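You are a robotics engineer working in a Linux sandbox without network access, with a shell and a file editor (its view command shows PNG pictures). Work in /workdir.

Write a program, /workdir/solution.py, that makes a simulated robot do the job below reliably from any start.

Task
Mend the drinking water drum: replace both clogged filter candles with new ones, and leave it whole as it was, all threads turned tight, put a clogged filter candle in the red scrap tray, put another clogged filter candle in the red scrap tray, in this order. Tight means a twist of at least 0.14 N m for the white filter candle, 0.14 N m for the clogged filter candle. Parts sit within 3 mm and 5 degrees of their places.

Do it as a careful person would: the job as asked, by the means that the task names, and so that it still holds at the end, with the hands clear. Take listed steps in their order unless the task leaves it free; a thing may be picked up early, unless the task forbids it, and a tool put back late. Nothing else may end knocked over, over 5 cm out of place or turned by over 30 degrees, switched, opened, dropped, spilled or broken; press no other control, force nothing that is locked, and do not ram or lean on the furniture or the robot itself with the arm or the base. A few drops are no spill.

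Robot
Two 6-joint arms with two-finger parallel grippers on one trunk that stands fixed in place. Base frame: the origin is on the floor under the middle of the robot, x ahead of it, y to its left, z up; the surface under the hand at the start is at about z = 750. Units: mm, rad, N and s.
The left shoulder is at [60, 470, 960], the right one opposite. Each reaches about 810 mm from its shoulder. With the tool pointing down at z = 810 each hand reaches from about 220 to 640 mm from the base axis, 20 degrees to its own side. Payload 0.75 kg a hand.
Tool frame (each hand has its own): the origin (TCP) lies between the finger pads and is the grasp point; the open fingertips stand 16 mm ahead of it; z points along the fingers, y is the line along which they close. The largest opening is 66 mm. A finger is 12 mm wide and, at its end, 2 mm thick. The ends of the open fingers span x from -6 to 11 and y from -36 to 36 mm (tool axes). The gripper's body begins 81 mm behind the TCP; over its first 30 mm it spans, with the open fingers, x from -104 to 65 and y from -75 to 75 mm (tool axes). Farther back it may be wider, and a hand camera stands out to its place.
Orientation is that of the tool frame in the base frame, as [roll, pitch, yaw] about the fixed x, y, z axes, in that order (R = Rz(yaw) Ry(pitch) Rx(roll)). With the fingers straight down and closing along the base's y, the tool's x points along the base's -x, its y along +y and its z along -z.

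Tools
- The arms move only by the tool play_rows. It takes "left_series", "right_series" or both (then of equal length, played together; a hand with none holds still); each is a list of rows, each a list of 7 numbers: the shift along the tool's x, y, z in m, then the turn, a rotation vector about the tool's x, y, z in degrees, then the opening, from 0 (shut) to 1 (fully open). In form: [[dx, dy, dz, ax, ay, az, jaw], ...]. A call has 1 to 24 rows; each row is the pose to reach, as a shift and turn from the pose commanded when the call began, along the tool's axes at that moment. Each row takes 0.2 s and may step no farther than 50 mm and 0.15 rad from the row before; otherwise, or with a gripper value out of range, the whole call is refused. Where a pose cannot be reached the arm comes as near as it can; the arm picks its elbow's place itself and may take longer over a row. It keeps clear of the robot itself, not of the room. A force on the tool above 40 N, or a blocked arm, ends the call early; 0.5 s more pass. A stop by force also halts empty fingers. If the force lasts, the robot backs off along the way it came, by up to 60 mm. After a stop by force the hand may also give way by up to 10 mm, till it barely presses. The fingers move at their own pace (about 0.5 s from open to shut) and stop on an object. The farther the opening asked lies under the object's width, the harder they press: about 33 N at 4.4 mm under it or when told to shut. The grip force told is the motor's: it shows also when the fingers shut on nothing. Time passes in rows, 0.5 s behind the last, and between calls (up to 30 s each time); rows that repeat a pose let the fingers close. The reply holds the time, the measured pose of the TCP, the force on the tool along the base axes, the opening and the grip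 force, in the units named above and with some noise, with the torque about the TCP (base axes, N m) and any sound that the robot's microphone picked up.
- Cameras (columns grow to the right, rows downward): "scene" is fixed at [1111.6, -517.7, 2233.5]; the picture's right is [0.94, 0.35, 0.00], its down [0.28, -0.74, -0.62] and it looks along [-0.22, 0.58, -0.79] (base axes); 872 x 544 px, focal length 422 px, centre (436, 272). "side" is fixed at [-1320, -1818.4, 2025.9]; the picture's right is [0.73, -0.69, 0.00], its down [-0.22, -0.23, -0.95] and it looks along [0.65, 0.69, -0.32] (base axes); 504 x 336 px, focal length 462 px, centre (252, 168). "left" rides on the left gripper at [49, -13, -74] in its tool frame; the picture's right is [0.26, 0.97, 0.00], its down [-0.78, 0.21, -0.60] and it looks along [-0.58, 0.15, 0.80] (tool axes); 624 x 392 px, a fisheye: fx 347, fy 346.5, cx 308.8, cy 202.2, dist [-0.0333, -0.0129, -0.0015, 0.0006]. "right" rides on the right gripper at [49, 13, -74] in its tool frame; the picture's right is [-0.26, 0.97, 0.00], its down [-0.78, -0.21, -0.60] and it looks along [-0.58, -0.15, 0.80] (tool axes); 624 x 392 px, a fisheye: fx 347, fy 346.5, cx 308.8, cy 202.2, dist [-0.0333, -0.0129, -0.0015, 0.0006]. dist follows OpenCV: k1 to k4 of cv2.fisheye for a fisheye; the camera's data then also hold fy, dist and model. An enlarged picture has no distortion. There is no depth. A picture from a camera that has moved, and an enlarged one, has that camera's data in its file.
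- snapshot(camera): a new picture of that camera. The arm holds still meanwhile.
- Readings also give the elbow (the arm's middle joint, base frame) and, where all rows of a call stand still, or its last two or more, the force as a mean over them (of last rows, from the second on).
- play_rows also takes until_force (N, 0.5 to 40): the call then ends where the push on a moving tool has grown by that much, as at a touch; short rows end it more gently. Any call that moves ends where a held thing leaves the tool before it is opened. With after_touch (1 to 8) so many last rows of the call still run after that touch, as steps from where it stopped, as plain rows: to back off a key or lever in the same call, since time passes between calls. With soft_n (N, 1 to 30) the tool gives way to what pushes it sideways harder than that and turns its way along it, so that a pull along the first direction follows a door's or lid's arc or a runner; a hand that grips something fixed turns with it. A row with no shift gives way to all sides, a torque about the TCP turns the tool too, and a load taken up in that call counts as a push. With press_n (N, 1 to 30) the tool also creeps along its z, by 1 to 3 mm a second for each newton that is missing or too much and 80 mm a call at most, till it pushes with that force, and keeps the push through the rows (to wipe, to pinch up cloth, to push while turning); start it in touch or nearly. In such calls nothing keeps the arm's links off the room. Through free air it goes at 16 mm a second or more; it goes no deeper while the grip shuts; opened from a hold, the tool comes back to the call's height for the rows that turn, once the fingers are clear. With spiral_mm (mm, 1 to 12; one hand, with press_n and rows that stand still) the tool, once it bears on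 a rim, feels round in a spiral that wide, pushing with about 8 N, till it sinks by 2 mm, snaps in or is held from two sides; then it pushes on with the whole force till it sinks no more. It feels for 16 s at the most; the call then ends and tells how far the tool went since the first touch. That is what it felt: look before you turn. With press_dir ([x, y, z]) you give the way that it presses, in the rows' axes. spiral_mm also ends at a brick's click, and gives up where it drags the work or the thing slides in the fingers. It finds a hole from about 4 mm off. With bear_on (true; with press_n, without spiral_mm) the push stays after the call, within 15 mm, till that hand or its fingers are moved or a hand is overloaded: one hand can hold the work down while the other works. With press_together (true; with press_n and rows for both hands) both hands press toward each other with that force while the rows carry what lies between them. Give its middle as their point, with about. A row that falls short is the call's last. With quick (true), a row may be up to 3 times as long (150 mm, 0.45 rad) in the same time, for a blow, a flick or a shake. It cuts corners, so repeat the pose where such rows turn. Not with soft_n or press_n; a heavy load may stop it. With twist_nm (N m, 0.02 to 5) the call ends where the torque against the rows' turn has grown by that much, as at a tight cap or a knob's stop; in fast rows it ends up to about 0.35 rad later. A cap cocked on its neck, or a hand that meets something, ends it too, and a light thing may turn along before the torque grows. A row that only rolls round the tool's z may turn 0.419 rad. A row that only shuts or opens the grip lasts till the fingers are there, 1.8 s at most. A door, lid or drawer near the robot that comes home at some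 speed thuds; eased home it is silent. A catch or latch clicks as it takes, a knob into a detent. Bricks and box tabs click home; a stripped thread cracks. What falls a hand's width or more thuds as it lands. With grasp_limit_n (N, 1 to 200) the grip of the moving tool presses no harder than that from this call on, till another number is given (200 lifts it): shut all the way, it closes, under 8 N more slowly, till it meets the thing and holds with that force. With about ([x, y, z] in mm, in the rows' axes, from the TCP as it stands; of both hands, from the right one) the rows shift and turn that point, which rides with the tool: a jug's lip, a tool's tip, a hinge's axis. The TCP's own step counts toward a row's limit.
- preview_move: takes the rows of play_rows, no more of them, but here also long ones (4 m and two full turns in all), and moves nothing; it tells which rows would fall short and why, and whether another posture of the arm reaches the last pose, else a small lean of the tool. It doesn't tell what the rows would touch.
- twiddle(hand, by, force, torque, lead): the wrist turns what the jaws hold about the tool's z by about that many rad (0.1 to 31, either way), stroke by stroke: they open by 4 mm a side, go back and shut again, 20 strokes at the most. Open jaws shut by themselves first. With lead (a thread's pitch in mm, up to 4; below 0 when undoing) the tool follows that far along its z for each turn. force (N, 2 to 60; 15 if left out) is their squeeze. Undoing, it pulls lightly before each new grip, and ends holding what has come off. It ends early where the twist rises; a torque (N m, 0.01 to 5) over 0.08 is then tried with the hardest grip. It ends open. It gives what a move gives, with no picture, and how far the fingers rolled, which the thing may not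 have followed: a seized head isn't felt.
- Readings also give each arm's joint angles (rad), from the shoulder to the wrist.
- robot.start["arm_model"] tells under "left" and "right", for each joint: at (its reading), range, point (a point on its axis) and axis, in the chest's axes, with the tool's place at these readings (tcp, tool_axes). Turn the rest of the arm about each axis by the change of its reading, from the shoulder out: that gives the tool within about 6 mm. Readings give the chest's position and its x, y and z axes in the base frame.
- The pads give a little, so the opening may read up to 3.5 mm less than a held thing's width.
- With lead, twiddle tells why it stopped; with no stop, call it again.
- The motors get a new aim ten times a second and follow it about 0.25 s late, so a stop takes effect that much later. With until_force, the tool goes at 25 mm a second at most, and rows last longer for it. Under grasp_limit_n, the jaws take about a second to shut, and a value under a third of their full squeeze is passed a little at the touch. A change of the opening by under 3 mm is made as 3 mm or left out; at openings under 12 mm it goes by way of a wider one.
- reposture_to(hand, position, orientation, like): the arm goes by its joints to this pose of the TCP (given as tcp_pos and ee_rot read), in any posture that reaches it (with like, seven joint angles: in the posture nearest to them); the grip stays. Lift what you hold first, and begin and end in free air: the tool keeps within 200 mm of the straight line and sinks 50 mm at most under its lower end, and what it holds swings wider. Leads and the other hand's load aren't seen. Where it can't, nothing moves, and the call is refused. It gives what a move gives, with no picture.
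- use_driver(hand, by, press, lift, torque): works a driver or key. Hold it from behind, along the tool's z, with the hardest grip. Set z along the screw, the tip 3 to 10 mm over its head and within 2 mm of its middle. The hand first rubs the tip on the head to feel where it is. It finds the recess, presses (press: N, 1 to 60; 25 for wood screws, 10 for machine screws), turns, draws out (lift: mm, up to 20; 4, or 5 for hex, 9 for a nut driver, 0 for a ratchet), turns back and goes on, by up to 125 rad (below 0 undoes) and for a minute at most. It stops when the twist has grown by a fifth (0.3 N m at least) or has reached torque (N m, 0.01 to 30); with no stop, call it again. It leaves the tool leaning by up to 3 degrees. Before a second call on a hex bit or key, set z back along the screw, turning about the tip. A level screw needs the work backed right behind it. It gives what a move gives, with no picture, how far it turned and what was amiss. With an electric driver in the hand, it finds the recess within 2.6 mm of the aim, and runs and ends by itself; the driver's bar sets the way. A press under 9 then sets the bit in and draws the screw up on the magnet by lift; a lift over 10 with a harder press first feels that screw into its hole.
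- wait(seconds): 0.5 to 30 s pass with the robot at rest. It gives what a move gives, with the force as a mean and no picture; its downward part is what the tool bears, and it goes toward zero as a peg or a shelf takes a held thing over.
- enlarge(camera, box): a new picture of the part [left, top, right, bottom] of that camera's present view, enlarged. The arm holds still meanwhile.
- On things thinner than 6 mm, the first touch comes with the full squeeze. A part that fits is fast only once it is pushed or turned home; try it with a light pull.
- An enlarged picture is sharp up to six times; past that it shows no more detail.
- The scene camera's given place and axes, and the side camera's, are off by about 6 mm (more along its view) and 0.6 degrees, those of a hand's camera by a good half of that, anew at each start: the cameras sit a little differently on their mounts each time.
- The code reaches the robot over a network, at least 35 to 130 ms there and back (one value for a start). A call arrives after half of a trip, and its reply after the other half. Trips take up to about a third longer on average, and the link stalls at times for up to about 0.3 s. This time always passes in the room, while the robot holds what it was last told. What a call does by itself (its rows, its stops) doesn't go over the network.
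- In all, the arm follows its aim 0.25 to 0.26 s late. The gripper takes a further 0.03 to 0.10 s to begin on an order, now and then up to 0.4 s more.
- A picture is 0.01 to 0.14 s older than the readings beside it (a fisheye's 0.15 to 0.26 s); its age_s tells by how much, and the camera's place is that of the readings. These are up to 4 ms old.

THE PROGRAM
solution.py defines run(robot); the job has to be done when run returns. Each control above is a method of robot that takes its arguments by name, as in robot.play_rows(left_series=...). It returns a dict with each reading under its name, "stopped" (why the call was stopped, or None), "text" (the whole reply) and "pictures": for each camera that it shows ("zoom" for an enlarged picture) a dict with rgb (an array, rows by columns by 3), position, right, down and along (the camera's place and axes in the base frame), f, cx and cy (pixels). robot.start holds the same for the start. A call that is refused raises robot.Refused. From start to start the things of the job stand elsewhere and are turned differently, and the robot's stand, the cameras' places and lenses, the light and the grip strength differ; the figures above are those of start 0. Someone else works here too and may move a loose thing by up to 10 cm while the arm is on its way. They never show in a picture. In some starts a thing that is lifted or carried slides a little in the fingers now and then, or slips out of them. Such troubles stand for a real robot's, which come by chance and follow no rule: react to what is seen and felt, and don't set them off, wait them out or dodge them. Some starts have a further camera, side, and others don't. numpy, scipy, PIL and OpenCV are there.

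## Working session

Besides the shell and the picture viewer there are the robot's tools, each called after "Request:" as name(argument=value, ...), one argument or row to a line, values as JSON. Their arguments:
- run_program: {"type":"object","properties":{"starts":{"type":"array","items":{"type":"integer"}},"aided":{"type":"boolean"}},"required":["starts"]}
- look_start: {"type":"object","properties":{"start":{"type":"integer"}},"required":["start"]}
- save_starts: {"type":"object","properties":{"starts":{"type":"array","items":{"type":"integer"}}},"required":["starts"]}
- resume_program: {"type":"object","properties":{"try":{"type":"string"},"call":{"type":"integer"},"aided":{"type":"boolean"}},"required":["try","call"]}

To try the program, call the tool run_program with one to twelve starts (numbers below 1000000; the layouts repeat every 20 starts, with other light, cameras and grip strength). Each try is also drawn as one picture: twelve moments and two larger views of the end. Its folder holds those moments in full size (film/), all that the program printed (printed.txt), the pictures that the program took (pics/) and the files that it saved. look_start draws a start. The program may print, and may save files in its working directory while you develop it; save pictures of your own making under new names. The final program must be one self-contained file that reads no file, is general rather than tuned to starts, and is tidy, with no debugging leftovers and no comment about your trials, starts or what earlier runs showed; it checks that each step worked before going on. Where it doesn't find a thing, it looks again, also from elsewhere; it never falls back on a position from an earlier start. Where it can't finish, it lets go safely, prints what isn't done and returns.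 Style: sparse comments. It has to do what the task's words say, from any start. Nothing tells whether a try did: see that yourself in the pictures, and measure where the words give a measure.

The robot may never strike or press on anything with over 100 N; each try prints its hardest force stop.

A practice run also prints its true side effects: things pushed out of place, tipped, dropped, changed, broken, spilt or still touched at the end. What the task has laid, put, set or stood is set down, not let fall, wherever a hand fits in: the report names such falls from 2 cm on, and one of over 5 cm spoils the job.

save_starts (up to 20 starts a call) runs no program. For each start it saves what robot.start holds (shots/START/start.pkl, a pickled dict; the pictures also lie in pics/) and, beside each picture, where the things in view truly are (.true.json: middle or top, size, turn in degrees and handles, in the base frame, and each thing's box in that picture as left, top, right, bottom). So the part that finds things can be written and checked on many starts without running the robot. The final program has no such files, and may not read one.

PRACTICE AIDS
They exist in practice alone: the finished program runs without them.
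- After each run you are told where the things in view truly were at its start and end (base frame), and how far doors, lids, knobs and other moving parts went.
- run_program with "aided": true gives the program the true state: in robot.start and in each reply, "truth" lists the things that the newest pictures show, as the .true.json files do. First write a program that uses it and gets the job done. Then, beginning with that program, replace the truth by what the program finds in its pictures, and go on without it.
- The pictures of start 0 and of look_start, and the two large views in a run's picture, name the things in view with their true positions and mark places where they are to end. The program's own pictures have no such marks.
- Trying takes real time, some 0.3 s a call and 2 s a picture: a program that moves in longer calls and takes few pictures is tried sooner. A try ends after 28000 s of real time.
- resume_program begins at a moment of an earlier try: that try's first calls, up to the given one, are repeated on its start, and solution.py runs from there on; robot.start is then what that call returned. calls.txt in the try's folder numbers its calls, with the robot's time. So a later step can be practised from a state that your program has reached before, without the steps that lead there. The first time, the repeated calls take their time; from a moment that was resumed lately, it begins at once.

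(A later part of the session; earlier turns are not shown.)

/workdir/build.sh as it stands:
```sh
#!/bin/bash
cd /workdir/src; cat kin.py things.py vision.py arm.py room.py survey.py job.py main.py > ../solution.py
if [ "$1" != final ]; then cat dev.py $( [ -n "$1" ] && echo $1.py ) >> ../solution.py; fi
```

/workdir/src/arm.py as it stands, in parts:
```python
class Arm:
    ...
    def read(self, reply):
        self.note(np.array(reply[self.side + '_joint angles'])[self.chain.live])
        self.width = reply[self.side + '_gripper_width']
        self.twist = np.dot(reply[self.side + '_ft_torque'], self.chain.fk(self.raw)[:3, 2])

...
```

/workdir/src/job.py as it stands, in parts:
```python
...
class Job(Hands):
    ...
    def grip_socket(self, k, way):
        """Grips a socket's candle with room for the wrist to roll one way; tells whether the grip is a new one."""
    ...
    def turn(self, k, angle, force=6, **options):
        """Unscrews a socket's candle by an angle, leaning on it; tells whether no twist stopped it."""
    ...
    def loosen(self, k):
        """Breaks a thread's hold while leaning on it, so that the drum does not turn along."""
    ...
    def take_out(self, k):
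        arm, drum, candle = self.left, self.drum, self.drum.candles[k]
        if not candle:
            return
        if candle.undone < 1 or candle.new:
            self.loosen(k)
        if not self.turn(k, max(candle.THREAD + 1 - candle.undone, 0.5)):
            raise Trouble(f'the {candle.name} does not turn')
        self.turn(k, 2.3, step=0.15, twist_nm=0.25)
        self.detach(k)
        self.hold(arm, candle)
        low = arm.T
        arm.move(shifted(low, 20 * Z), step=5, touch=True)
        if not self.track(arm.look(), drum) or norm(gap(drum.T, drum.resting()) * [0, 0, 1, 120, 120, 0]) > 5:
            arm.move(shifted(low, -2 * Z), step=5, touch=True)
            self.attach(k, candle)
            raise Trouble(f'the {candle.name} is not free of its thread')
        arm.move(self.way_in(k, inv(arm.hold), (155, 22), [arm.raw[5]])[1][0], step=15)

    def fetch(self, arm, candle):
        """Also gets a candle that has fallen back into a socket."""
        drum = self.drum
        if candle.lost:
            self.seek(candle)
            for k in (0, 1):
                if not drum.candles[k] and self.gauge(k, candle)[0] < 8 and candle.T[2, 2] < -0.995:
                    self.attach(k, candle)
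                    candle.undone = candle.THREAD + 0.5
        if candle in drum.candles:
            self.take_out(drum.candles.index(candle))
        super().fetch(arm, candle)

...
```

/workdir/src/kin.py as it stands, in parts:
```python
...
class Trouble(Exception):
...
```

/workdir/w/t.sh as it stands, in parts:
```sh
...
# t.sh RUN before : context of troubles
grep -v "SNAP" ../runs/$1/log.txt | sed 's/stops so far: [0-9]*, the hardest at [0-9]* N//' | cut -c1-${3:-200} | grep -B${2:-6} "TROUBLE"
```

```bash
cd /workdir && for s in 0 1 2 5 6 10 11 12 19; do echo "=========== $s"; awk '/DROP/{f=1} f' runs/018_start$s/log.txt | sed 's/stops so far: [0-9]*, the hardest at [0-9]* N//; s/drum\[[^ ]* //; s/whit[^ ]* //g; s/filt\[[^ ]*//' | grep  "turn.press\|turn.roll\|fetch.take_out\|gauge\|_drop.see\|take_out.move\|close_on.see" | cut -c1-170 | head -12; done
```

```text
=========== 0
#149 SNAP l _drop.see clog[426,306,849]y-91t0 clog[424,209,900]y97t0 DRUM[425,256,838]y-91t0 
     gauge [1.9 5. ]
#156 SNAP l close_on.see clog[426,307,849]y-91t0 clog[424,207,856]y96t0 DRUM[425,257,838]y-91t0 
#158 SNAP l close_on.see clog[426,307,849]y-91t0 clog[424,207,856]y96t0 DRUM[425,257,838]y-91t0 
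#160 SNAP l close_on.see clog[426,307,849]y-91t0 clog[424,207,856]y96t0 DRUM[425,257,838]y-91t0 
#165 t383.6 turn.press l 2 [424.0, 207.3, 897.4] q [ 0.63  0.4   1.57 -0.01  1.17 -2.94] F [9.3, -9.3, 14.7] tw -0.06 w 46.1
#166 t384.7 turn.roll l 16 [423.4, 207.2, 897.5] q [ 0.63  0.4   1.57 -0.01  1.17 -2.9 ] F [-7.8, 4.9, -0.5] tw -0.03 w 46.1 stopped in row 3 (left hand): the torque grew
#167 t386.2 take_out.move l 4 [423.0, 207.0, 908.1] q [ 0.63  0.39  1.55 -0.01  1.21 -2.91] F [1.9, -1.1, -19.4] tw 0.02 w 46.1
#168 t387.2 take_out.move l 2 [424.4, 207.5, 914.1] q [ 0.63  0.38  1.54 -0.01  1.21 -2.92] F [5.3, -5.0, -17.8] tw -0.08 w 46.1
#169 SNAP l fetch.take_out clog[403,302,857]y-74t7 clog[428,207,872]y98t7 DRUM[417,254,851]y-74t7 
#170 t389.6 take_out.move l 4 [424.3, 208.8, 903.8] q [ 0.63  0.38  1.57 -0.02  1.17 -2.91] F [2.0, -0.8, -0.2] tw -0.0 w 45.7
#177 SNAP l close_on.see clog[399,302,849]y-73t0 clog[428,206,856]y99t0 DRUM[413,254,838]y-73t0 
=========== 1
#146 SNAP l _drop.see clog[429,196,849]y-91t0 clog[427,97,899]y95t0 DRUM[428,146,838]y-91t0 
     gauge [2.9 5.2]
#157 SNAP l close_on.see clog[429,196,849]y-91t0 clog[426,96,856]y93t0 DRUM[428,146,838]y-91t0 
#159 SNAP l close_on.see clog[429,196,849]y-91t0 clog[426,96,856]y93t0 DRUM[428,146,838]y-91t0 
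#165 t382.5 turn.press l 2 [426.5, 96.7, 898.5] q [ 0.78  0.67  1.1   0.03  1.4  -2.96] F [1.9, 0.4, 13.2] tw 0.07 w 45.7
#166 t383.7 turn.roll l 16 [426.1, 95.9, 898.2] q [ 0.79  0.67  1.1   0.03  1.39 -2.88] F [-4.7, 1.8, -0.5] tw -0.05 w 45.6 stopped in row 3 (left hand): the torque grew 
#167 t385.1 take_out.move l 4 [425.3, 96.1, 907.2] q [ 0.79  0.67  1.07  0.03  1.43 -2.88] F [-5.4, 3.7, -19.2] tw -0.01 w 45.6
#168 t386.3 take_out.move l 3 [425.5, 96.3, 907.9] q [ 0.78  0.67  1.07  0.03  1.43 -2.88] F [12.8, -12.2, -13.1] tw 0.03 w 45.6
#169 t387.5 take_out.move l 3 [425.9, 96.7, 908.6] q [ 0.78  0.67  1.07  0.03  1.44 -2.88] F [22.7, -23.5, -10.2] tw -0.04 w 45.6
#170 t388.5 take_out.move l 2 [425.9, 96.4, 909.4] q [ 0.78  0.67  1.07  0.03  1.44 -2.88] F [7.2, -7.4, -19.8] tw 0.0 w 45.6
#171 t389.7 take_out.move l 2 [426.8, 95.4, 908.7] q [ 0.79  0.67  1.07  0.03  1.43 -2.89] F [-5.2, 6.3, -6.0] tw 0.01 w 45.6  stopped in row 2 (left hand): the force on 
=========== 2
#142 SNAP l _drop.see clog[524,306,849]y-91t0 clog[521,207,899]y94t0 DRUM[523,256,838]y-91t0 
     gauge [3.8 5.9]
#154 SNAP l close_on.see clog[524,306,849]y-91t0 clog[522,207,856]y94t0 DRUM[523,257,838]y-91t0 
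#156 SNAP l close_on.see clog[524,306,849]y-91t0 clog[522,207,856]y94t0 DRUM[523,257,838]y-91t0 
#161 t372.0 turn.press l 2 [521.2, 203.8, 896.6] q [ 0.55  0.68  1.09 -0.06  1.36 -2.96] F [5.4, -5.3, 14.1] tw -0.03 w 46.2
#162 t375.8 turn.roll l 16 [521.5, 203.2, 896.6] q [ 0.55  0.68  1.09 -0.06  1.36 -0.68] F [12.6, -7.6, 15.4] tw 0.08 w 46.2
#163 t377.2 take_out.move l 4 [521.0, 204.6, 905.8] q [ 0.55  0.68  1.06 -0.07  1.4  -0.66] F [-7.1, 3.9, -9.5] tw 0.01 w 46.2
#164 t378.4 take_out.move l 3 [520.7, 203.3, 907.3] q [ 0.55  0.68  1.05 -0.06  1.4  -0.7 ] F [3.8, -3.0, -8.7] tw -0.0 w 46.2
#165 t379.4 take_out.move l 2 [521.7, 201.6, 914.3] q [ 0.55  0.67  1.05 -0.05  1.4  -0.71] F [17.9, -11.9, -1.9] tw 0.02 w 46.2
#166 SNAP l fetch.take_out clog[524,307,849]y-91t0 clog[522,205,873]y-137t1 DRUM[523,257,838]y-91t0 
#167 t382.4 take_out.move l 10 [503.8, 215.8, 1044.4] q [ 0.55  0.38  1.12 -0.06  1.42 -0.72] F [-2.3, 0.6, -11.5] tw -0.04 w 46.2
#172 SNAP l _drop.see clog[524,307,849]y-91t0 clog[525,223,898]y-136t0 DRUM[523,257,838]y-91t0 
=========== 5
#144 SNAP l _drop.see clog[474,400,849]y-92t0 clog[467,299,899]y100t0 DRUM[472,350,838]y-92t0 
     gauge [2.  6.3]
#152 SNAP l close_on.see clog[474,400,849]y-92t0 clog[471,300,856]y97t0 DRUM[472,350,838]y-92t0 
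#154 SNAP l close_on.see clog[474,400,849]y-92t0 clog[471,300,856]y97t0 DRUM[472,350,838]y-92t0 
#158 t370.0 turn.press l 2 [469.3, 296.3, 897.9] q [ 0.42  0.37  1.62 -0.06  1.13 -2.95] F [1.2, -0.1, 12.6] tw -0.01 w 46.0
#159 t374.3 turn.roll l 16 [469.9, 295.7, 898.3] q [ 0.43  0.37  1.61 -0.06  1.12 -0.66] F [1.4, -1.7, 9.5] tw 0.06 w 46.0
#160 t375.7 take_out.move l 4 [469.3, 296.7, 909.7] q [ 0.42  0.36  1.59 -0.06  1.17 -0.65] F [2.0, -1.3, -10.4] tw 0.04 w 46.0
#161 t376.6 take_out.move l 2 [470.6, 296.0, 913.7] q [ 0.42  0.35  1.58 -0.06  1.17 -0.68] F [1.7, 0.1, -10.6] tw -0.04 w 46.0
#162 SNAP l fetch.take_out clog[473,400,849]y-92t0 clog[470,300,871]y-133t0 DRUM[471,350,838]y-92t0 
#163 t379.8 take_out.move l 10 [466.5, 296.2, 1046.2] q [ 0.43  0.26  1.27 -0.06  1.58 -0.69] F [1.7, -0.2, -8.5] tw 0.04 w 46.0
#167 SNAP l _drop.see clog[473,400,849]y-92t0 clog[453,294,900]y-134t0 DRUM[471,350,838]y-92t0 
     gauge [ 5.9 19.2]
=========== 6
#150 SNAP l _drop.see clog[420,259,849]y-93t0 clog[413,159,898]y103t0 DRUM[417,209,838]y-93t0 
     gauge [5.3 4. ]
#161 SNAP l close_on.see clog[420,259,849]y-93t0 clog[415,159,856]y101t0 DRUM[417,209,838]y-93t0 
#163 SNAP l close_on.see clog[420,259,849]y-93t0 clog[415,159,856]y101t0 DRUM[417,209,838]y-93t0 
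#169 t388.3 turn.press l 2 [411.8, 158.5, 897.6] q [ 0.7   0.46  1.48  0.05  1.19 -2.97] F [12.4, -9.3, 17.2] tw 0.07 w 46.2
#170 t392.5 turn.roll l 16 [412.3, 157.4, 897.7] q [ 0.7   0.46  1.47  0.06  1.19 -0.69] F [-4.5, 4.6, 7.5] tw 0.09 w 46.2
#171 t393.9 take_out.move l 4 [409.5, 158.4, 910.2] q [ 0.7   0.44  1.46  0.06  1.24 -0.67] F [0.3, 0.2, -11.0] tw 0.0 w 46.2
#172 t394.8 take_out.move l 2 [413.7, 160.0, 913.4] q [ 0.7   0.44  1.45  0.05  1.24 -0.71] F [-0.7, -0.9, -11.4] tw -0.11 w 46.2
#173 SNAP l fetch.take_out clog[419,260,849]y-93t0 clog[416,162,871]y-130t0 DRUM[416,210,838]y-93t0 
#174 t397.9 take_out.move l 10 [408.4, 152.6, 1044.5] q [ 0.71  0.39  1.09  0.06  1.64 -0.72] F [-15.1, 12.6, -11.0] tw -0.01 w 46.2
#177 SNAP l _drop.see clog[419,260,849]y-93t0 clog[413,151,899]y-130t0 DRUM[416,210,838]y-93t0 
     gauge [1.4 6.6]
=========== 10
#166 SNAP l _drop.see clog[498,229,849]y-91t0 clog[495,129,899]y104t1 DRUM[497,179,838]y-91t0 
     gauge [4.6 6.2]
#174 SNAP l close_on.see clog[498,229,849]y-91t0 clog[495,129,856]y104t0 DRUM[497,179,838]y-91t0 
#176 SNAP l close_on.see clog[498,229,849]y-91t0 clog[495,129,856]y104t0 DRUM[497,179,838]y-91t0 
#180 t405.8 turn.press l 2 [498.6, 131.2, 897.0] q [ 0.66  0.81  0.84 -0.02  1.5  -2.95] F [13.7, -10.1, 16.3] tw -0.01 w 46.1
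#181 t410.1 turn.roll l 16 [497.0, 133.3, 896.8] q [ 0.66  0.81  0.85 -0.02  1.51 -0.66] F [-15.4, 13.4, 8.9] tw 0.12 w 46.1
#182 t411.5 take_out.move l 4 [496.3, 133.2, 910.3] q [ 0.66  0.81  0.8  -0.02  1.56 -0.65] F [1.9, -0.1, -8.2] tw 0.02 w 46.1
#183 SNAP l fetch.take_out clog[499,230,849]y-91t0 clog[496,129,869]y-124t1 DRUM[498,180,838]y-91t0 
#184 t414.5 take_out.move l 10 [477.7, 143.2, 1042.7] q [ 0.66  0.5   0.92  0.    1.54 -0.63] F [8.9, -6.9, -4.9] tw -0.0 w 45.7
#188 SNAP l _drop.see clog[499,230,849]y-91t0 clog[511,143,899]y-127t1 DRUM[498,180,838]y-91t0 
     gauge [25.4 23.4]
#210 SNAP l close_on.see clog[500,231,849]y-91t0 clog[540,201,805]y152t92 DRUM[499,181,838]y-91t0 
=========== 11
#148 SNAP l _drop.see clog[477,258,849]y-90t0 clog[476,155,901]y98t1 DRUM[477,208,838]y-90t0 
     gauge [2.9 3.8]
#159 SNAP l close_on.see clog[477,258,849]y-90t0 clog[477,158,856]y98t0 DRUM[477,208,838]y-90t0 
#161 SNAP l close_on.see clog[477,258,849]y-90t0 clog[477,158,856]y98t0 DRUM[477,208,838]y-90t0 
#166 t376.2 turn.press l 2 [475.3, 158.2, 897.5] q [ 0.64  0.65  1.15  0.    1.35 -2.95] F [0.9, 0.0, 10.3] tw -0.0 w 45.6
#167 t377.3 turn.roll l 16 [474.8, 157.8, 897.5] q [ 0.64  0.65  1.15  0.    1.35 -2.9 ] F [0.7, -2.0, 4.1] tw -0.07 w 45.6 stopped in row 3 (left hand): the torque grew 
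#168 t378.7 take_out.move l 4 [475.0, 157.1, 908.9] q [ 0.64  0.65  1.11  0.01  1.4  -2.92] F [-4.5, 3.0, -16.2] tw -0.0 w 45.6
#169 t379.7 take_out.move l 2 [476.7, 158.2, 909.3] q [ 0.64  0.65  1.11 -0.    1.4  -2.92] F [21.1, -15.9, -7.8] tw -0.02 w 45.6
#170 t380.7 take_out.move l 2 [477.2, 159.0, 909.4] q [ 0.64  0.64  1.11 -0.01  1.4  -2.92] F [25.3, -19.1, -9.2] tw -0.01 w 45.6
#171 t381.6 take_out.move l 2 [476.7, 159.4, 909.4] q [ 0.64  0.64  1.12 -0.01  1.39 -2.92] F [28.1, -21.0, -10.8] tw 0.0 w 45.6
#172 t382.6 take_out.move l 2 [476.1, 159.8, 910.1] q [ 0.64  0.64  1.12 -0.01  1.4  -2.92] F [6.9, -5.5, -20.8] tw -0.03 w 45.6
#173 SNAP l fetch.take_out clog[465,256,855]y-81t5 clog[480,158,868]y99t5 DRUM[474,206,848]y-81t5 
=========== 12
#151 SNAP l _drop.see clog[530,352,849]y-90t0 clog[528,253,897]y96t0 DRUM[530,302,838]y-90t0 
     gauge [2.4 5.5]
#159 SNAP l close_on.see clog[530,352,849]y-90t0 clog[530,252,856]y97t0 DRUM[530,302,838]y-90t0 
#162 SNAP l close_on.see clog[530,352,849]y-90t0 clog[530,252,856]y97t0 DRUM[530,302,838]y-90t0 
#165 SNAP l close_on.see clog[530,352,849]y-90t0 clog[530,252,856]y97t0 DRUM[530,302,838]y-90t0 
#173 t382.2 turn.press l 2 [528.6, 249.5, 894.4] q [ 0.44  0.62  1.2  -0.01  1.3  -2.96] F [0.5, 1.2, 11.8] tw -0.11 w 46.0
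#174 t383.4 turn.roll l 16 [526.2, 247.6, 894.2] q [ 0.45  0.62  1.2  -0.01  1.31 -2.9 ] F [-1.5, -0.2, 3.1] tw -0.05 w 46.0 stopped in row 3 (left hand): the torque grew
#175 t384.8 take_out.move l 4 [528.3, 246.0, 905.7] q [ 0.45  0.62  1.16 -0.    1.34 -2.9 ] F [0.3, -0.6, -20.0] tw -0.06 w 46.0
#176 t385.9 take_out.move l 2 [527.2, 248.5, 904.9] q [ 0.44  0.62  1.17 -0.    1.35 -2.91] F [29.4, -14.7, -13.8] tw 0.01 w 46.0
#177 t387.1 take_out.move l 2 [523.4, 248.9, 900.4] q [ 0.45  0.62  1.18  0.    1.35 -2.91] F [-4.0, 1.9, -6.0] tw 0.03 w 46.0  stopped in row 2 (left hand): the force on
=========== 19
#144 SNAP l _drop.see clog[529,399,849]y-91t0 clog[530,300,897]y99t1 DRUM[528,349,838]y-91t0 
     gauge [1.6 6.1]
#160 SNAP l close_on.see clog[528,399,849]y-91t0 clog[527,299,856]y99t0 DRUM[528,349,838]y-91t0 
#162 SNAP l close_on.see clog[528,399,849]y-91t0 clog[527,299,856]y99t0 DRUM[528,349,838]y-91t0 
#164 SNAP l close_on.see clog[528,399,849]y-91t0 clog[527,299,856]y99t0 DRUM[528,349,838]y-91t0 
#167 t418.6 turn.press l 2 [527.3, 301.4, 896.9] q [ 0.33  0.59  1.26  0.06  1.33 -2.98] F [5.8, -1.1, 15.3] tw 0.03 w 46.2
#168 t419.7 turn.roll l 16 [527.3, 300.8, 895.6] q [ 0.33  0.59  1.26  0.06  1.33 -2.92] F [-1.0, 1.2, 0.2] tw -0.04 w 45.9 stopped in row 3 (left hand): the torque grew 
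#169 t421.2 take_out.move l 4 [526.5, 300.4, 902.3] q [ 0.33  0.59  1.23  0.06  1.37 -2.92] F [0.9, 0.3, -19.4] tw -0.01 w 45.9
#170 t422.4 take_out.move l 3 [526.8, 299.7, 905.0] q [ 0.33  0.59  1.23  0.06  1.38 -2.92] F [19.7, -5.6, -19.1] tw 0.03 w 45.9
#171 t423.6 take_out.move l 3 [526.9, 300.2, 905.3] q [ 0.33  0.59  1.23  0.06  1.38 -2.92] F [27.2, -9.6, -17.7] tw -0.01 w 45.9
#172 t424.7 take_out.move l 3 [526.5, 300.7, 904.0] q [ 0.33  0.59  1.23  0.06  1.38 -2.92] F [3.5, -1.1, -3.8] tw 0.01 w 45.9  stopped in row 3 (left hand): the force on
#177 SNAP l _drop.see clog[532,386,888]y-91t2 clog[529,286,897]y93t2 DRUM[531,336,879]y-91t2 
```

```bash
cd /workdir && python3 - <<'EOF'
import glob,re
for f in sorted(glob.glob('runs/01[56]_start*/log.txt')):
    L=open(f).read().split('\n'); out=[]
    for i,l in enumerate(L):
        if l.startswith('     gauge'):
            # last call before
            calls=[x for x in L[max(0,i-6):i] if x.startswith('#')]
            if len(calls)>=2 and 'put_in' in calls[-1]:
                g=[float(v) for v in re.findall(r'-?\d+\.?\d*',l)]
                if g[1]<15: out.append(tuple(g))
    print(f[5:-8],out)
EOF
```

```text
015_start22 [(0.5, 6.9)]
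015_start23 [(0.4, 7.0), (0.4, 7.1)]
015_start25 []
015_start27 [(0.3, 6.9), (0.9, 7.3)]
015_start31 [(0.5, 7.1), (0.5, 7.3)]
015_start33 [(0.4, 6.7), (0.3, 7.1)]
015_start34 [(0.6, 6.7), (1.6, 7.6)]
015_start35 [(0.5, 6.9), (0.4, 7.2)]
015_start36 [(0.3, 7.1), (1.7, 7.3)]
015_start37 [(0.4, 7.1), (0.5, 7.1)]
015_start38 [(0.5, 6.9), (0.3, 7.2)]
015_start39 [(0.3, 7.0), (0.8, 6.1)]
016_start22 [(0.6, 6.7)]
016_start25 [(0.6, 7.2), (2.4, 8.3)]
016_start40 [(0.6, 6.9), (0.6, 6.9)]
016_start41 [(0.6, 6.8), (0.2, 7.1)]
016_start43 [(0.9, 7.2), (0.5, 7.2)]
016_start44 [(0.7, 6.5), (0.2, 7.3)]
016_start46 [(0.5, 6.8), (0.7, 7.3)]
016_start47 [(2.8, 9.3), (0.4, 6.8), (0.9, 7.3)]
016_start48 [(0.6, 7.3), (0.9, 7.1)]
016_start49 [(1.2, 7.5), (0.8, 7.0)]
016_start50 [(4.4, 14.7), (0.5, 6.9), (0.3, 7.0)]
016_start59 [(0.9, 6.9), (0.8, 7.0)]
```

```bash
cd /workdir && python3 - <<'EOF'
p='src/job.py'; s=open(p).read()
def rep(a,b):
    global s
    assert s.count(a)==1,(a,s.count(a)); s=s.replace(a,b)
rep("""        if candle.undone < 1 or candle.new:
            self.loosen(k)
        if not self.turn(k, max(candle.THREAD + 1 - candle.undone, 0.5)):
            raise Trouble(f'the {candle.name} does not turn')
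        self.turn(k, 2.3, step=0.15, twist_nm=0.25)
""","""        if candle.undone > candle.THREAD - 0.5:
            # A thread that has only just caught lets go only after it has been turned in a little.
            candle.undone = candle.THREAD
            self.grip_socket(k, 0.5)
        elif candle.undone < 1 or candle.new:
            self.loosen(k)
        if not self.turn(k, candle.THREAD - 1.2 - candle.undone):
            raise Trouble(f'the {candle.name} does not turn')
        self.turn(k, 3.8, step=0.15, twist_nm=0.3)
""")
rep("candle.undone = candle.THREAD + 0.5\n","candle.undone = candle.THREAD\n")
open(p,'w').write(s)
EOF
sed -n '/def grip_socket/,/def detach/p' src/job.py; grep -h "turn.roll" runs/019_start*/log.txt | grep " l 16 " | cut -c1-150 | head -20
```

```text
    def grip_socket(self, k, way):
        """Grips a socket's candle with room for the wrist to roll one way; tells whether the grip is a new one."""
        arm, height = self.left, 80
        if arm.jaw == 0:
            if way * arm.raw[5] < self.ROLL - 0.4:
                return False
            self.release(arm, distance=46)
            arm.roll(-way * self.ROLL)
            height = 44
        self.bring_near(k)
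        self.close_on(arm, self.drum, *self.way_in(k, self.TOP, (height, 44), [-way * self.ROLL]))
        return True

    def turn(self, k, angle, force=6, **options):
        """Unscrews a socket's candle by an angle, leaning on it; tells whether no twist stopped it."""
        arm, candle = self.left, self.drum.candles[k]
        way, goal = np.sign(angle), candle.undone + angle
        while way * (goal - candle.undone) > 0.08:
            self.grip_socket(k, way)
            arm.press(force)
            before = arm.raw[5]
            ran = arm.roll(np.clip(arm.command[5] + goal - candle.undone, -self.ROLL, self.ROLL), touch=True, **options)
            candle.undone += arm.raw[5] - before
            if not ran or abs(arm.raw[5] - arm.command[5]) > 0.06:
                return False
        return True

    def loosen(self, k):
        """Breaks a thread's hold while leaning on it, so that the drum does not turn along."""
        arm, drum = self.left, self.drum
        self.grip_socket(k, 1)
        for force in (14, 22, 28):
            before, roll, undone = drum.T, arm.command[5], drum.candles[k].undone
            self.turn(k, 0.22, force, step=0.06)
            self.see(arm, drum, spread=self.TURNED)
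            if abs(gap(before, drum.T)[5]) < 0.1:
                return self.turn(k, 1.3, force, step=0.15)
            arm.roll(roll, step=0.06, touch=True)
            drum.T, drum.candles[k].undone = before, undone
        raise Trouble('the drum turns along with the candle')

    def detach(self, k):
#142 t332.1 turn.roll l 16 [427.9, 206.6, 897.2] q [ 0.63  0.41  1.55 -0.03  1.18  2.01] F [-0.6, 1.0, 13.7] tw 0.17 w 46.1
#168 t383.3 turn.roll l 16 [424.4, 207.4, 895.9] q [ 0.64  0.41  1.57 -0.03  1.17 -0.17] F [-2.7, 3.0, 13.4] tw 0.89 w 45.7
#132 t319.4 turn.roll l 16 [430.1, 99.1, 900.2] q [0.77 0.67 1.09 0.04 1.4  1.91] F [-7.4, 6.3, 10.4] tw 0.12 w 45.6
#156 t368.6 turn.roll l 16 [425.1, 98.3, 897.6] q [ 0.78  0.67  1.11  0.03  1.39 -0.21] F [-3.9, 4.6, 10.1] tw 0.73 w 46.1
#199 t471.4 turn.roll l 16 [387.5, 15.7, 899.3] q [ 0.93  0.85  0.77  0.03  1.54 -0.12] F [-11.6, 16.5, 5.9] tw 0.06 w 45.7
#223 t510.0 turn.roll l 16 [385.4, 16.6, 897.9] q [ 0.93  0.87  0.74  0.05  1.58 -0.07] F [5.0, -6.4, 14.2] tw 0.09 w 45.6
#142 t316.9 turn.roll l 16 [475.0, 155.4, 897.3] q [ 0.66  0.65  1.13 -0.02  1.36  1.94] F [9.1, -4.9, 13.9] tw 0.13 w 46.0
#165 t369.0 turn.roll l 16 [473.9, 157.4, 896.5] q [ 0.65  0.64  1.16 -0.02  1.35 -0.24] F [6.4, -3.9, 15.6] tw 0.83 w 45.6
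#143 t324.1 turn.roll l 16 [528.0, 247.2, 896.3] q [ 0.45  0.63  1.19 -0.01  1.31  1.9 ] F [0.8, -1.1, 11.9] tw 0.08 w 46.0
#174 t384.6 turn.roll l 16 [527.2, 248.6, 895.2] q [ 0.45  0.62  1.2  -0.01  1.31 -0.2 ] F [9.0, -4.1, 16.6] tw 0.82 w 46.0
#149 t348.8 turn.roll l 16 [526.7, 302.9, 898.0] q [0.32 0.58 1.26 0.06 1.34 1.98] F [9.7, -3.8, 16.0] tw 0.12 w 45.6
#174 t416.0 turn.roll l 16 [524.5, 298.6, 893.8] q [ 0.33  0.59  1.25  0.06  1.35 -0.2 ] F [0.9, 0.0, 11.9] tw 0.66 w 45.9
#152 t330.5 turn.roll l 16 [428.1, 161.5, 898.4] q [0.68 0.49 1.42 0.05 1.22 1.97] F [-5.1, 2.0, 14.1] tw 0.19 w 45.9
#184 t401.9 turn.roll l 16 [423.4, 159.0, 897.6] q [ 0.68  0.48  1.43  0.06  1.21 -0.18] F [7.0, -5.5, 14.7] tw 0.75 w 45.9
#242 t517.0 turn.roll l 16 [389.5, 53.4, 896.6] q [ 0.88  0.69  1.08  0.07  1.37 -0.1 ] F [6.5, -6.6, 13.2] tw 0.11 w 45.6
```

```bash
cd /workdir && sed -i 's/self.turn(k, 3.8, step=0.15, twist_nm=0.3)/self.turn(k, 3.8, step=0.15, twist_nm=0.32)/' src/job.py && ./build.sh m10 && python3 -c "import ast;ast.parse(open('solution.py').read())"
```

```text
(no output)
```

Request:
run_program(
  starts=[0,1,11,12,19,6,2,7],
  aided=true,
)

```text
start 0: the program ran to its end; ended at 498 s after 226 calls; force stops 0; side effects: none; picture: runs/020_start0/film.png
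truly, at the start (base frame, mm): drum lid middle [430.0, 250.0, 930.0], turned -90.0 degrees; white filter candle middle [335.0, -195.0, 826.0], turned -90.0 degrees; white filter candle middle [335.0, -285.0, 826.0], turned -90.0 degrees; scrap top [473.0, -235.0, 763.0], turned -90.0 degrees; filter drum middle [430.0, 250.0, 838.0], turned -90.0 degrees; red scrap tray middle [473.0, -235.0, 786.0], turned -90.0 degrees; filter board middle [565.0, 50.0, 762.0], turned -90.0 degrees
truly, at the end (base frame, mm): drum lid middle [624.0, 412.0, 780.0], turned -90.0 degrees; white filter candle middle [335.0, -195.0, 826.0], turned -90.0 degrees; white filter candle middle [335.0, -285.0, 826.0], turned -90.0 degrees; clogged filter candle middle [421.0, 310.0, 849.0], turned -94.0 degrees; clogged filter candle middle [410.0, 48.0, 783.0], turned -36.0 degrees; scrap top [473.0, -235.0, 763.0], turned -90.0 degrees
Trouble: the clogged candle slipped out of the left hand.
Trouble: the clogged candle slipped out of the left hand.
88, in attempt
    step(*arguments)
    ~~~~^^^^^^^^^^^^
  File "solution.py", line 1692, in logged
    try: step(*a)
         ~~~~^^^^
  File "solution.py", line 1723, in lay_aside
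    s.clear(); raise RuntimeError('test over')
               ^^^^^^^^^^^^^^^^^^^^^^^^^^^^^^^
RuntimeError: test over

start 1: the program ran to its end; ended at 528 s after 245 calls; force stops 0; side effects: none; picture: runs/020_start1/film.png
truly, at the start (base frame, mm): drum lid middle [430.0, 150.0, 930.0], turned -90.0 degrees; white filter candle middle [335.0, -295.0, 826.0], turned -90.0 degrees; white filter candle middle [335.0, -385.0, 826.0], turned -90.0 degrees; scrap top [473.0, -335.0, 763.0], turned -90.0 degrees; red scrap tray middle [473.0, -335.0, 786.0], turned -90.0 degrees; filter drum middle [430.0, 150.0, 838.0], turned -90.0 degrees; filter board middle [565.0, -50.0, 762.0], turned -90.0 degrees
truly, at the end (base frame, mm): drum lid middle [601.0, 330.0, 780.0], turned -91.0 degrees; white filter candle middle [335.0, -295.0, 826.0], turned -90.0 degrees; white filter candle middle [335.0, -385.0, 826.0], turned -90.0 degrees; clogged filter candle middle [429.0, 201.0, 849.0], turned -91.0 degrees; clogged filter candle middle [424.0, -37.0, 783.0], turned -69.0 degrees; scrap top [473.0, -335.0, 763.0], turned -90.0 degrees
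Trouble: the clogged candle slipped out of the left hand.
Trouble: the clogged candle slipped out of the left hand.
88, in attempt
    step(*arguments)
    ~~~~^^^^^^^^^^^^
  File "solution.py", line 1692, in logged
    try: step(*a)
         ~~~~^^^^
  File "solution.py", line 1723, in lay_aside
    s.clear(); raise RuntimeError('test over')
               ^^^^^^^^^^^^^^^^^^^^^^^^^^^^^^^
RuntimeError: test over

start 11: the program ran to its end; ended at 505 s after 233 calls; force stops 0; side effects: none; picture: runs/020_start11/film.png
truly, at the start (base frame, mm): drum lid middle [480.0, 200.0, 930.0], turned -90.0 degrees; white filter candle middle [385.0, -245.0, 826.0], turned -90.0 degrees; white filter candle middle [385.0, -335.0, 826.0], turned -90.0 degrees; scrap top [523.0, -285.0, 763.0], turned -90.0 degrees; filter drum middle [480.0, 200.0, 838.0], turned -90.0 degrees; red scrap tray middle [523.0, -285.0, 786.0], turned -90.0 degrees; filter board middle [615.0, 0.0, 762.0], turned -90.0 degrees
truly, at the end (base frame, mm): drum lid middle [658.0, 379.0, 780.0], turned -90.0 degrees; white filter candle middle [385.0, -245.0, 826.0], turned -90.0 degrees; white filter candle middle [385.0, -335.0, 826.0], turned -90.0 degrees; clogged filter candle middle [476.0, 246.0, 849.0], turned -93.0 degrees; clogged filter candle middle [447.0, 16.0, 784.0], turned -41.0 degrees; scrap top [523.0, -285.0, 763.0], turned -90.0 degrees
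Trouble: the clogged candle slipped out of the left hand.
Trouble: the clogged candle slipped out of the left hand.
88, in attempt
    step(*arguments)
    ~~~~^^^^^^^^^^^^
  File "solution.py", line 1692, in logged
    try: step(*a)
         ~~~~^^^^
  File "solution.py", line 1723, in lay_aside
    s.clear(); raise RuntimeError('test over')
               ^^^^^^^^^^^^^^^^^^^^^^^^^^^^^^^
RuntimeError: test over

start 12: the program ran to its end; ended at 540 s after 231 calls; force stops 0; side effects: wf old1 was dropped, not set down; clogged filter candle was let fall 5 cm into its place; picture: runs/020_start12/film.png
truly, at the start (base frame, mm): drum lid middle [530.0, 300.0, 930.0], turned -90.0 degrees; white filter candle middle [435.0, -145.0, 826.0], turned -90.0 degrees; white filter candle middle [435.0, -235.0, 826.0], turned -90.0 degrees; scrap top [573.0, -185.0, 763.0], turned -90.0 degrees; red scrap tray middle [573.0, -185.0, 786.0], turned -90.0 degrees
truly, at the end (base frame, mm): drum lid middle [705.0, 480.0, 780.0], turned -91.0 degrees; white filter candle middle [435.0, -145.0, 826.0], turned -90.0 degrees; white filter candle middle [435.0, -235.0, 826.0], turned -90.0 degrees; clogged filter candle middle [528.0, 352.0, 849.0], turned -92.0 degrees; clogged filter candle middle [485.0, 324.0, 806.0], turned -161.0 degrees; scrap top [573.0, -185.0, 763.0], turned -90.0 degrees
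Trouble: the clogged candle slipped out of the left hand.
Trouble: the clogged candle slipped out of the left hand.
Trouble: the clogged candle was not seen at its place.
Trouble: the clogged candle was not seen at its place.
Trouble: the clogged candle was not seen at its place.
Not done: lay it aside; screw a new candle tight into the far socket; unscrew the near clogged candle; lay it aside; screw a new candle tight into the near socket; put the lid back; put a clogged candle in the tray; put the other one in the tray; take the hands clear

start 19: the program ran to its end; ended at 418 s after 167 calls; force stops 0; side effects: wf old1 was dropped, not set down; clogged filter candle was let fall 9 cm into its place; picture: runs/020_start19/film.png
truly, at the start (base frame, mm): drum lid middle [530.0, 350.0, 930.0], turned -90.0 degrees; white filter candle middle [435.0, -95.0, 826.0], turned -90.0 degrees; white filter candle middle [435.0, -185.0, 826.0], turned -90.0 degrees; scrap top [573.0, -135.0, 763.0], turned -90.0 degrees; red scrap tray middle [573.0, -135.0, 786.0], turned -90.0 degrees
truly, at the end (base frame, mm): drum lid middle [718.0, 532.0, 780.0], turned -90.0 degrees; white filter candle middle [435.0, -95.0, 826.0], turned -90.0 degrees; white filter candle middle [435.0, -185.0, 826.0], turned -90.0 degrees; clogged filter candle middle [530.0, 394.0, 849.0], turned -90.0 degrees; clogged filter candle middle [481.0, 345.0, 806.0], turned 42.0 degrees; scrap top [573.0, -135.0, 763.0], turned -90.0 degrees
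Trouble: the clogged candle slipped out of the left hand.
Trouble: the clogged candle was not seen at its place.
Trouble: neither hand can take the clogged candle.
Trouble: neither hand can take the clogged candle.
Trouble: neither hand can take the clogged candle.
Not done: lay it aside; screw a new candle tight into the far socket; unscrew the near clogged candle; lay it aside; screw a new candle tight into the near socket; put the lid back; put a clogged candle in the tray; put the other one in the tray; take the hands clear

start 6: the program ran to its end; ended at 513 s after 235 calls; force stops 0; side effects: none; picture: runs/020_start6/film.png
truly, at the start (base frame, mm): drum lid middle [430.0, 200.0, 930.0], turned -90.0 degrees; white filter candle middle [335.0, -245.0, 826.0], turned -90.0 degrees; white filter candle middle [335.0, -335.0, 826.0], turned -90.0 degrees; scrap top [473.0, -285.0, 763.0], turned -90.0 degrees; filter drum middle [430.0, 200.0, 838.0], turned -90.0 degrees; filter board middle [565.0, 0.0, 762.0], turned -90.0 degrees; red scrap tray middle [473.0, -285.0, 786.0], turned -90.0 degrees
truly, at the end (base frame, mm): drum lid middle [609.0, 381.0, 780.0], turned -90.0 degrees; white filter candle middle [335.0, -245.0, 826.0], turned -90.0 degrees; white filter candle middle [335.0, -335.0, 826.0], turned -90.0 degrees; clogged filter candle middle [418.0, 253.0, 849.0], turned -95.0 degrees; clogged filter candle middle [409.0, 12.0, 783.0], turned -36.0 degrees; scrap top [473.0, -285.0, 763.0], turned -90.0 degrees
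Trouble: the clogged candle slipped out of the left hand.
Trouble: the clogged candle slipped out of the left hand.
88, in attempt
    step(*arguments)
    ~~~~^^^^^^^^^^^^
  File "solution.py", line 1692, in logged
    try: step(*a)
         ~~~~^^^^
  File "solution.py", line 1723, in lay_aside
    s.clear(); raise RuntimeError('test over')
               ^^^^^^^^^^^^^^^^^^^^^^^^^^^^^^^
RuntimeError: test over

start 2: the program ran to its end; ended at 411 s after 188 calls; force stops 0; side effects: wf old1 was dropped, not set down; clogged filter candle was let fall 8 cm into its place; picture: runs/020_start2/film.png
truly, at the start (base frame, mm): drum lid middle [530.0, 250.0, 930.0], turned -90.0 degrees; white filter candle middle [435.0, -195.0, 826.0], turned -90.0 degrees; white filter candle middle [435.0, -285.0, 826.0], turned -90.0 degrees; scrap top [573.0, -235.0, 763.0], turned -90.0 degrees; filter drum middle [530.0, 250.0, 838.0], turned -90.0 degrees; red scrap tray middle [573.0, -235.0, 786.0], turned -90.0 degrees
truly, at the end (base frame, mm): drum lid middle [700.0, 429.0, 780.0], turned -91.0 degrees; white filter candle middle [435.0, -195.0, 826.0], turned -90.0 degrees; white filter candle middle [435.0, -285.0, 826.0], turned -90.0 degrees; clogged filter candle middle [523.0, 300.0, 849.0], turned -92.0 degrees; clogged filter candle middle [566.0, 257.0, 806.0], turned -43.0 degrees; scrap top [573.0, -235.0, 763.0], turned -90.0 degrees
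Trouble: the clogged candle slipped out of the left hand.
Trouble: the clogged candle slipped out of the left hand.
Trouble: neither hand can take the clogged candle.
Trouble: neither hand can take the clogged candle.
Trouble: neither hand can take the clogged candle.
Not done: lay it aside; screw a new candle tight into the far socket; unscrew the near clogged candle; lay it aside; screw a new candle tight into the near socket; put the lid back; put a clogged candle in the tray; put the other one in the tray; take the hands clear

start 7: the program ran to its end; ended at 428 s after 185 calls; force stops 0; side effects: none; picture: runs/020_start7/film.png
truly, at the start (base frame, mm): drum lid middle [430.0, 350.0, 930.0], turned -90.0 degrees; white filter candle middle [335.0, -95.0, 826.0], turned -90.0 degrees; white filter candle middle [335.0, -185.0, 826.0], turned -90.0 degrees; scrap top [473.0, -135.0, 763.0], turned -90.0 degrees; red scrap tray middle [473.0, -135.0, 786.0], turned -90.0 degrees; filter drum middle [430.0, 350.0, 838.0], turned -90.0 degrees
truly, at the end (base frame, mm): drum lid middle [620.0, 512.0, 780.0], turned -92.0 degrees; white filter candle middle [335.0, -95.0, 826.0], turned -90.0 degrees; white filter candle middle [335.0, -185.0, 826.0], turned -90.0 degrees; clogged filter candle middle [424.0, 407.0, 849.0], turned -93.0 degrees; clogged filter candle middle [375.0, 379.0, 805.0], turned -166.0 degrees; scrap top [473.0, -135.0, 763.0], turned -90.0 degrees
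Trouble: the clogged candle slipped out of the left hand.
Trouble: the clogged candle slipped out of the left hand.
Trouble: neither hand can take the clogged candle.
Trouble: neither hand can take the clogged candle.
Trouble: neither hand can take the clogged candle.
Not done: lay it aside; screw a new candle tight into the far socket; unscrew the near clogged candle; lay it aside; screw a new candle tight into the near socket; put the lid back; put a clogged candle in the tray; put the other one in the tray; take the hands clear
```

```bash
cd /workdir && for s in 0 1 11 12 6 2 7; do echo "=========== $s"; awk '/DROP/{f=1} f' runs/020_start$s/log.txt | sed 's/stops so far: [0-9]*, the hardest at [0-9]* N//; s/drum\[[^ ]* //; s/whit[^ ]* //g; s/filt\[[^ ]*//' | grep  "turn.roll\|fetch.take_out\|gauge\|DROP\|TROUBLE" | cut -c1-190 | head -14; done
```

```text
=========== 0
   DROP [0.3 0.4 0. ]
!! TROUBLE the clogged candle slipped out of the left hand ['lay_aside', '_drop', 'check_loads']
     gauge [4.9 4.5]
#168 t380.3 turn.roll l 3 [416.1, 209.1, 896.3] q [ 0.63  0.38  1.6  -0.    1.16 -2.67] F [0.1, 2.2, 15.8] tw -0.09 w 46.1
#170 t387.2 turn.roll l 24 [419.2, 210.7, 897.0] q [ 0.63  0.38  1.6  -0.01  1.15  0.81] F [2.6, 0.8, 11.3] tw 0.15 w 46.1
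#171 t388.2 turn.roll l 2 [418.9, 211.0, 897.0] q [ 0.63  0.38  1.6  -0.01  1.15  1.11] F [11.9, -5.0, 15.7] tw 0.07 w 46.1
#173 SNAP l fetch.take_out clog[421,310,849]y-94t0 clog[412,207,873]y-148t0 DRUM[418,260,838]y-94t0 
   DROP [-12.   -1.1   0. ]
!! TROUBLE the clogged candle slipped out of the left hand ['lay_aside', '_drop', 'check_loads']
     gauge [10.5 10.6]
=========== 1
   DROP [0.3 0.5 0. ]
!! TROUBLE the clogged candle slipped out of the left hand ['lay_aside', '_drop', 'check_loads']
     gauge [1.4 3.4]
#173 t386.8 turn.roll l 3 [427.6, 102.0, 895.6] q [ 0.78  0.67  1.11  0.02  1.4  -2.71] F [-1.3, 0.3, 8.9] tw 0.01 w 45.6
#175 t393.4 turn.roll l 24 [424.1, 101.2, 895.5] q [0.78 0.67 1.11 0.03 1.4  0.78] F [-5.7, 3.0, 12.3] tw 0.12 w 45.6
#176 t394.4 turn.roll l 2 [424.1, 100.5, 895.6] q [0.78 0.67 1.11 0.03 1.4  1.07] F [-8.5, 7.2, 10.0] tw 0.1 w 45.6
#178 SNAP l fetch.take_out clog[429,201,849]y-91t0 clog[426,102,869]y-151t2 DRUM[427,151,838]y-91t0 
   DROP [-0.9 11.1  0. ]
!! TROUBLE the clogged candle slipped out of the left hand ['lay_aside', '_drop', 'check_loads']
     gauge [4.6 7.4]
#206 t454.1 turn.roll l 3 [428.1, 115.6, 905.0] q [ 0.76  0.61  1.19  0.03  1.36 -2.76] F [-3.3, -0.2, 9.2] tw -0.06 w 45.6
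#208 t460.6 turn.roll l 24 [427.4, 115.7, 905.1] q [0.76 0.61 1.18 0.03 1.36 0.71] F [-2.4, 1.3, 10.4] tw 0.05 w 45.6
#209 t461.6 turn.roll l 2 [427.8, 115.5, 905.0] q [0.76 0.61 1.18 0.03 1.36 1.01] F [2.9, -4.1, 13.3] tw 0.08 w 45.6
#211 SNAP l fetch.take_out clog[429,201,849]y-91t0 clog[431,116,872]y1t0 DRUM[427,151,838]y-91t0 
=========== 11
   DROP [ 1.6 -0.3  0. ]
!! TROUBLE the clogged candle slipped out of the left hand ['lay_aside', '_drop', 'check_loads']
     gauge [2.4 4.3]
#176 t378.8 turn.roll l 3 [474.1, 145.0, 898.1] q [ 0.67  0.66  1.11 -0.01  1.36 -2.68] F [3.3, -2.7, 8.7] tw -0.06 w 46.0
#178 t385.2 turn.roll l 24 [471.9, 145.7, 898.0] q [ 0.67  0.66  1.12 -0.01  1.36  0.81] F [-3.1, 1.1, 11.6] tw 0.12 w 46.0
#179 t386.2 turn.roll l 2 [471.8, 145.5, 898.0] q [ 0.67  0.66  1.11 -0.01  1.37  1.1 ] F [4.3, -5.5, 14.0] tw 0.12 w 46.0
#181 SNAP l fetch.take_out clog[476,246,849]y-93t0 clog[471,149,866]y-150t1 DRUM[474,196,838]y-93t0 
   DROP [-11.6  -2.6   0. ]
!! TROUBLE the clogged candle slipped out of the left hand ['lay_aside', '_drop', 'check_loads']
     gauge [ 9.2 11.2]
=========== 12
   DROP [0.1 0.9 0. ]
!! TROUBLE the clogged candle slipped out of the left hand ['lay_aside', '_drop', 'check_loads']
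     gauge [6.6 5.9]
#172 t369.7 turn.roll l 3 [529.7, 248.2, 895.4] q [ 0.44  0.63  1.19 -0.01  1.31 -2.65] F [21.5, -14.2, 17.2] tw -0.02 w 45.6
#174 t376.5 turn.roll l 24 [525.5, 247.3, 895.5] q [0.45 0.62 1.19 0.   1.32 0.83] F [5.3, -5.2, 14.1] tw 0.17 w 45.6
#175 t377.6 turn.roll l 2 [525.6, 246.9, 895.5] q [0.45 0.62 1.19 0.   1.32 1.12] F [-1.9, -2.8, 9.5] tw 0.13 w 45.6
#177 SNAP l fetch.take_out clog[529,351,849]y-91t0 clog[531,255,873]y-151t1 DRUM[528,301,838]y-91t0 
   DROP [-13.4  15.1   0. ]
!! TROUBLE the clogged candle slipped out of the left hand ['lay_aside', '_drop', 'check_loads']
     gauge [23.  16.8]
!! TROUBLE the clogged candle was not seen at its place ['lay_aside', 'lay_aside', 'fetch', 'fetch', 'pick_up', 'close_on', 'see']
     gauge [22.6 16.6]
!! TROUBLE the clogged candle was not seen at its place ['lay_aside', 'lay_aside', 'fetch', 'fetch', 'pick_up', 'close_on', 'see']
     gauge [23.9 15.2]
=========== 6
   DROP [-0.1  0.3  0. ]
!! TROUBLE the clogged candle slipped out of the left hand ['lay_aside', '_drop', 'check_loads']
     gauge [3.1 4.1]
#165 t366.9 turn.roll l 3 [409.5, 151.4, 899.0] q [ 0.72  0.46  1.46  0.05  1.19 -2.67] F [2.7, -1.8, 11.1] tw -0.06 w 45.6
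#167 t374.9 turn.roll l 24 [409.1, 152.3, 898.9] q [0.72 0.46 1.47 0.05 1.19 0.81] F [0.8, 0.3, 12.2] tw 0.19 w 45.6
#168 t375.9 turn.roll l 2 [409.0, 152.3, 898.9] q [0.72 0.46 1.47 0.05 1.19 1.09] F [3.6, -2.7, 14.6] tw 0.22 w 45.6
#170 SNAP l fetch.take_out clog[418,253,849]y-95t0 clog[407,155,866]y-149t1 DRUM[414,204,838]y-95t0 
   DROP [ 2.7 -8.6  0. ]
!! TROUBLE the clogged candle slipped out of the left hand ['lay_aside', '_drop', 'check_loads']
     gauge [14.9  8.8]
=========== 2
   DROP [-0.3  0.1  0. ]
!! TROUBLE the clogged candle slipped out of the left hand ['lay_aside', '_drop', 'check_loads']
     gauge [5.7 6.7]
#171 t363.8 turn.roll l 3 [517.6, 195.9, 894.8] q [ 0.56  0.69  1.07 -0.05  1.37 -2.68] F [0.3, -0.1, 12.2] tw -0.05 w 45.9
#173 t370.4 turn.roll l 24 [521.9, 197.6, 895.3] q [ 0.55  0.69  1.07 -0.05  1.36  0.81] F [-3.1, 4.5, 8.0] tw 0.08 w 45.9
#174 t371.3 turn.roll l 2 [521.7, 198.1, 895.1] q [ 0.55  0.69  1.07 -0.05  1.36  1.09] F [11.1, -4.2, 13.7] tw 0.09 w 45.9
#176 SNAP l fetch.take_out clog[522,299,849]y-93t0 clog[514,196,865]y-157t1 DRUM[520,249,838]y-93t0 
   DROP [ 3.9 16.9  0. ]
!! TROUBLE the clogged candle slipped out of the left hand ['lay_aside', '_drop', 'check_loads']
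     gauge [16.8 21.3]
!! TROUBLE neither hand can take the clogged candle ['lay_aside', 'lay_aside', 'fetch', 'fetch']
!! TROUBLE neither hand can take the clogged candle ['lay_aside', 'lay_aside', 'fetch', 'fetch']
!! TROUBLE neither hand can take the clogged candle ['lay_aside', 'lay_aside', 'fetch', 'fetch']
=========== 7
   DROP [-0.5 -1.6  0. ]
!! TROUBLE the clogged candle slipped out of the left hand ['lay_aside', '_drop', 'check_loads']
     gauge [1.5 8.1]
#171 t395.9 turn.roll l 3 [422.2, 304.0, 895.7] q [ 0.43  0.25  1.81 -0.01  1.07 -2.62] F [2.1, 0.0, 16.9] tw -0.05 w 45.6
#173 t402.8 turn.roll l 24 [424.8, 305.0, 896.1] q [ 0.43  0.24  1.82 -0.01  1.05  0.86] F [5.6, 0.0, 11.7] tw 0.01 w 45.6
#174 t403.7 turn.roll l 2 [424.8, 305.1, 896.1] q [ 0.43  0.24  1.82 -0.01  1.05  1.15] F [11.5, -2.7, 13.8] tw 0.03 w 45.6
#176 SNAP l fetch.take_out clog[424,406,849]y-92t0 clog[420,303,876]y-150t1 DRUM[422,356,838]y-92t0 
   DROP [-13.3  13.5   0. ]
!! TROUBLE the clogged candle slipped out of the left hand ['lay_aside', '_drop', 'check_loads']
     gauge [31.8 19.1]
!! TROUBLE neither hand can take the clogged candle ['lay_aside', 'lay_aside', 'fetch', 'fetch']
!! TROUBLE neither hand can take the clogged candle ['lay_aside', 'lay_aside', 'fetch', 'fetch']
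!! TROUBLE neither hand can take the clogged candle ['lay_aside', 'lay_aside', 'fetch', 'fetch']
```

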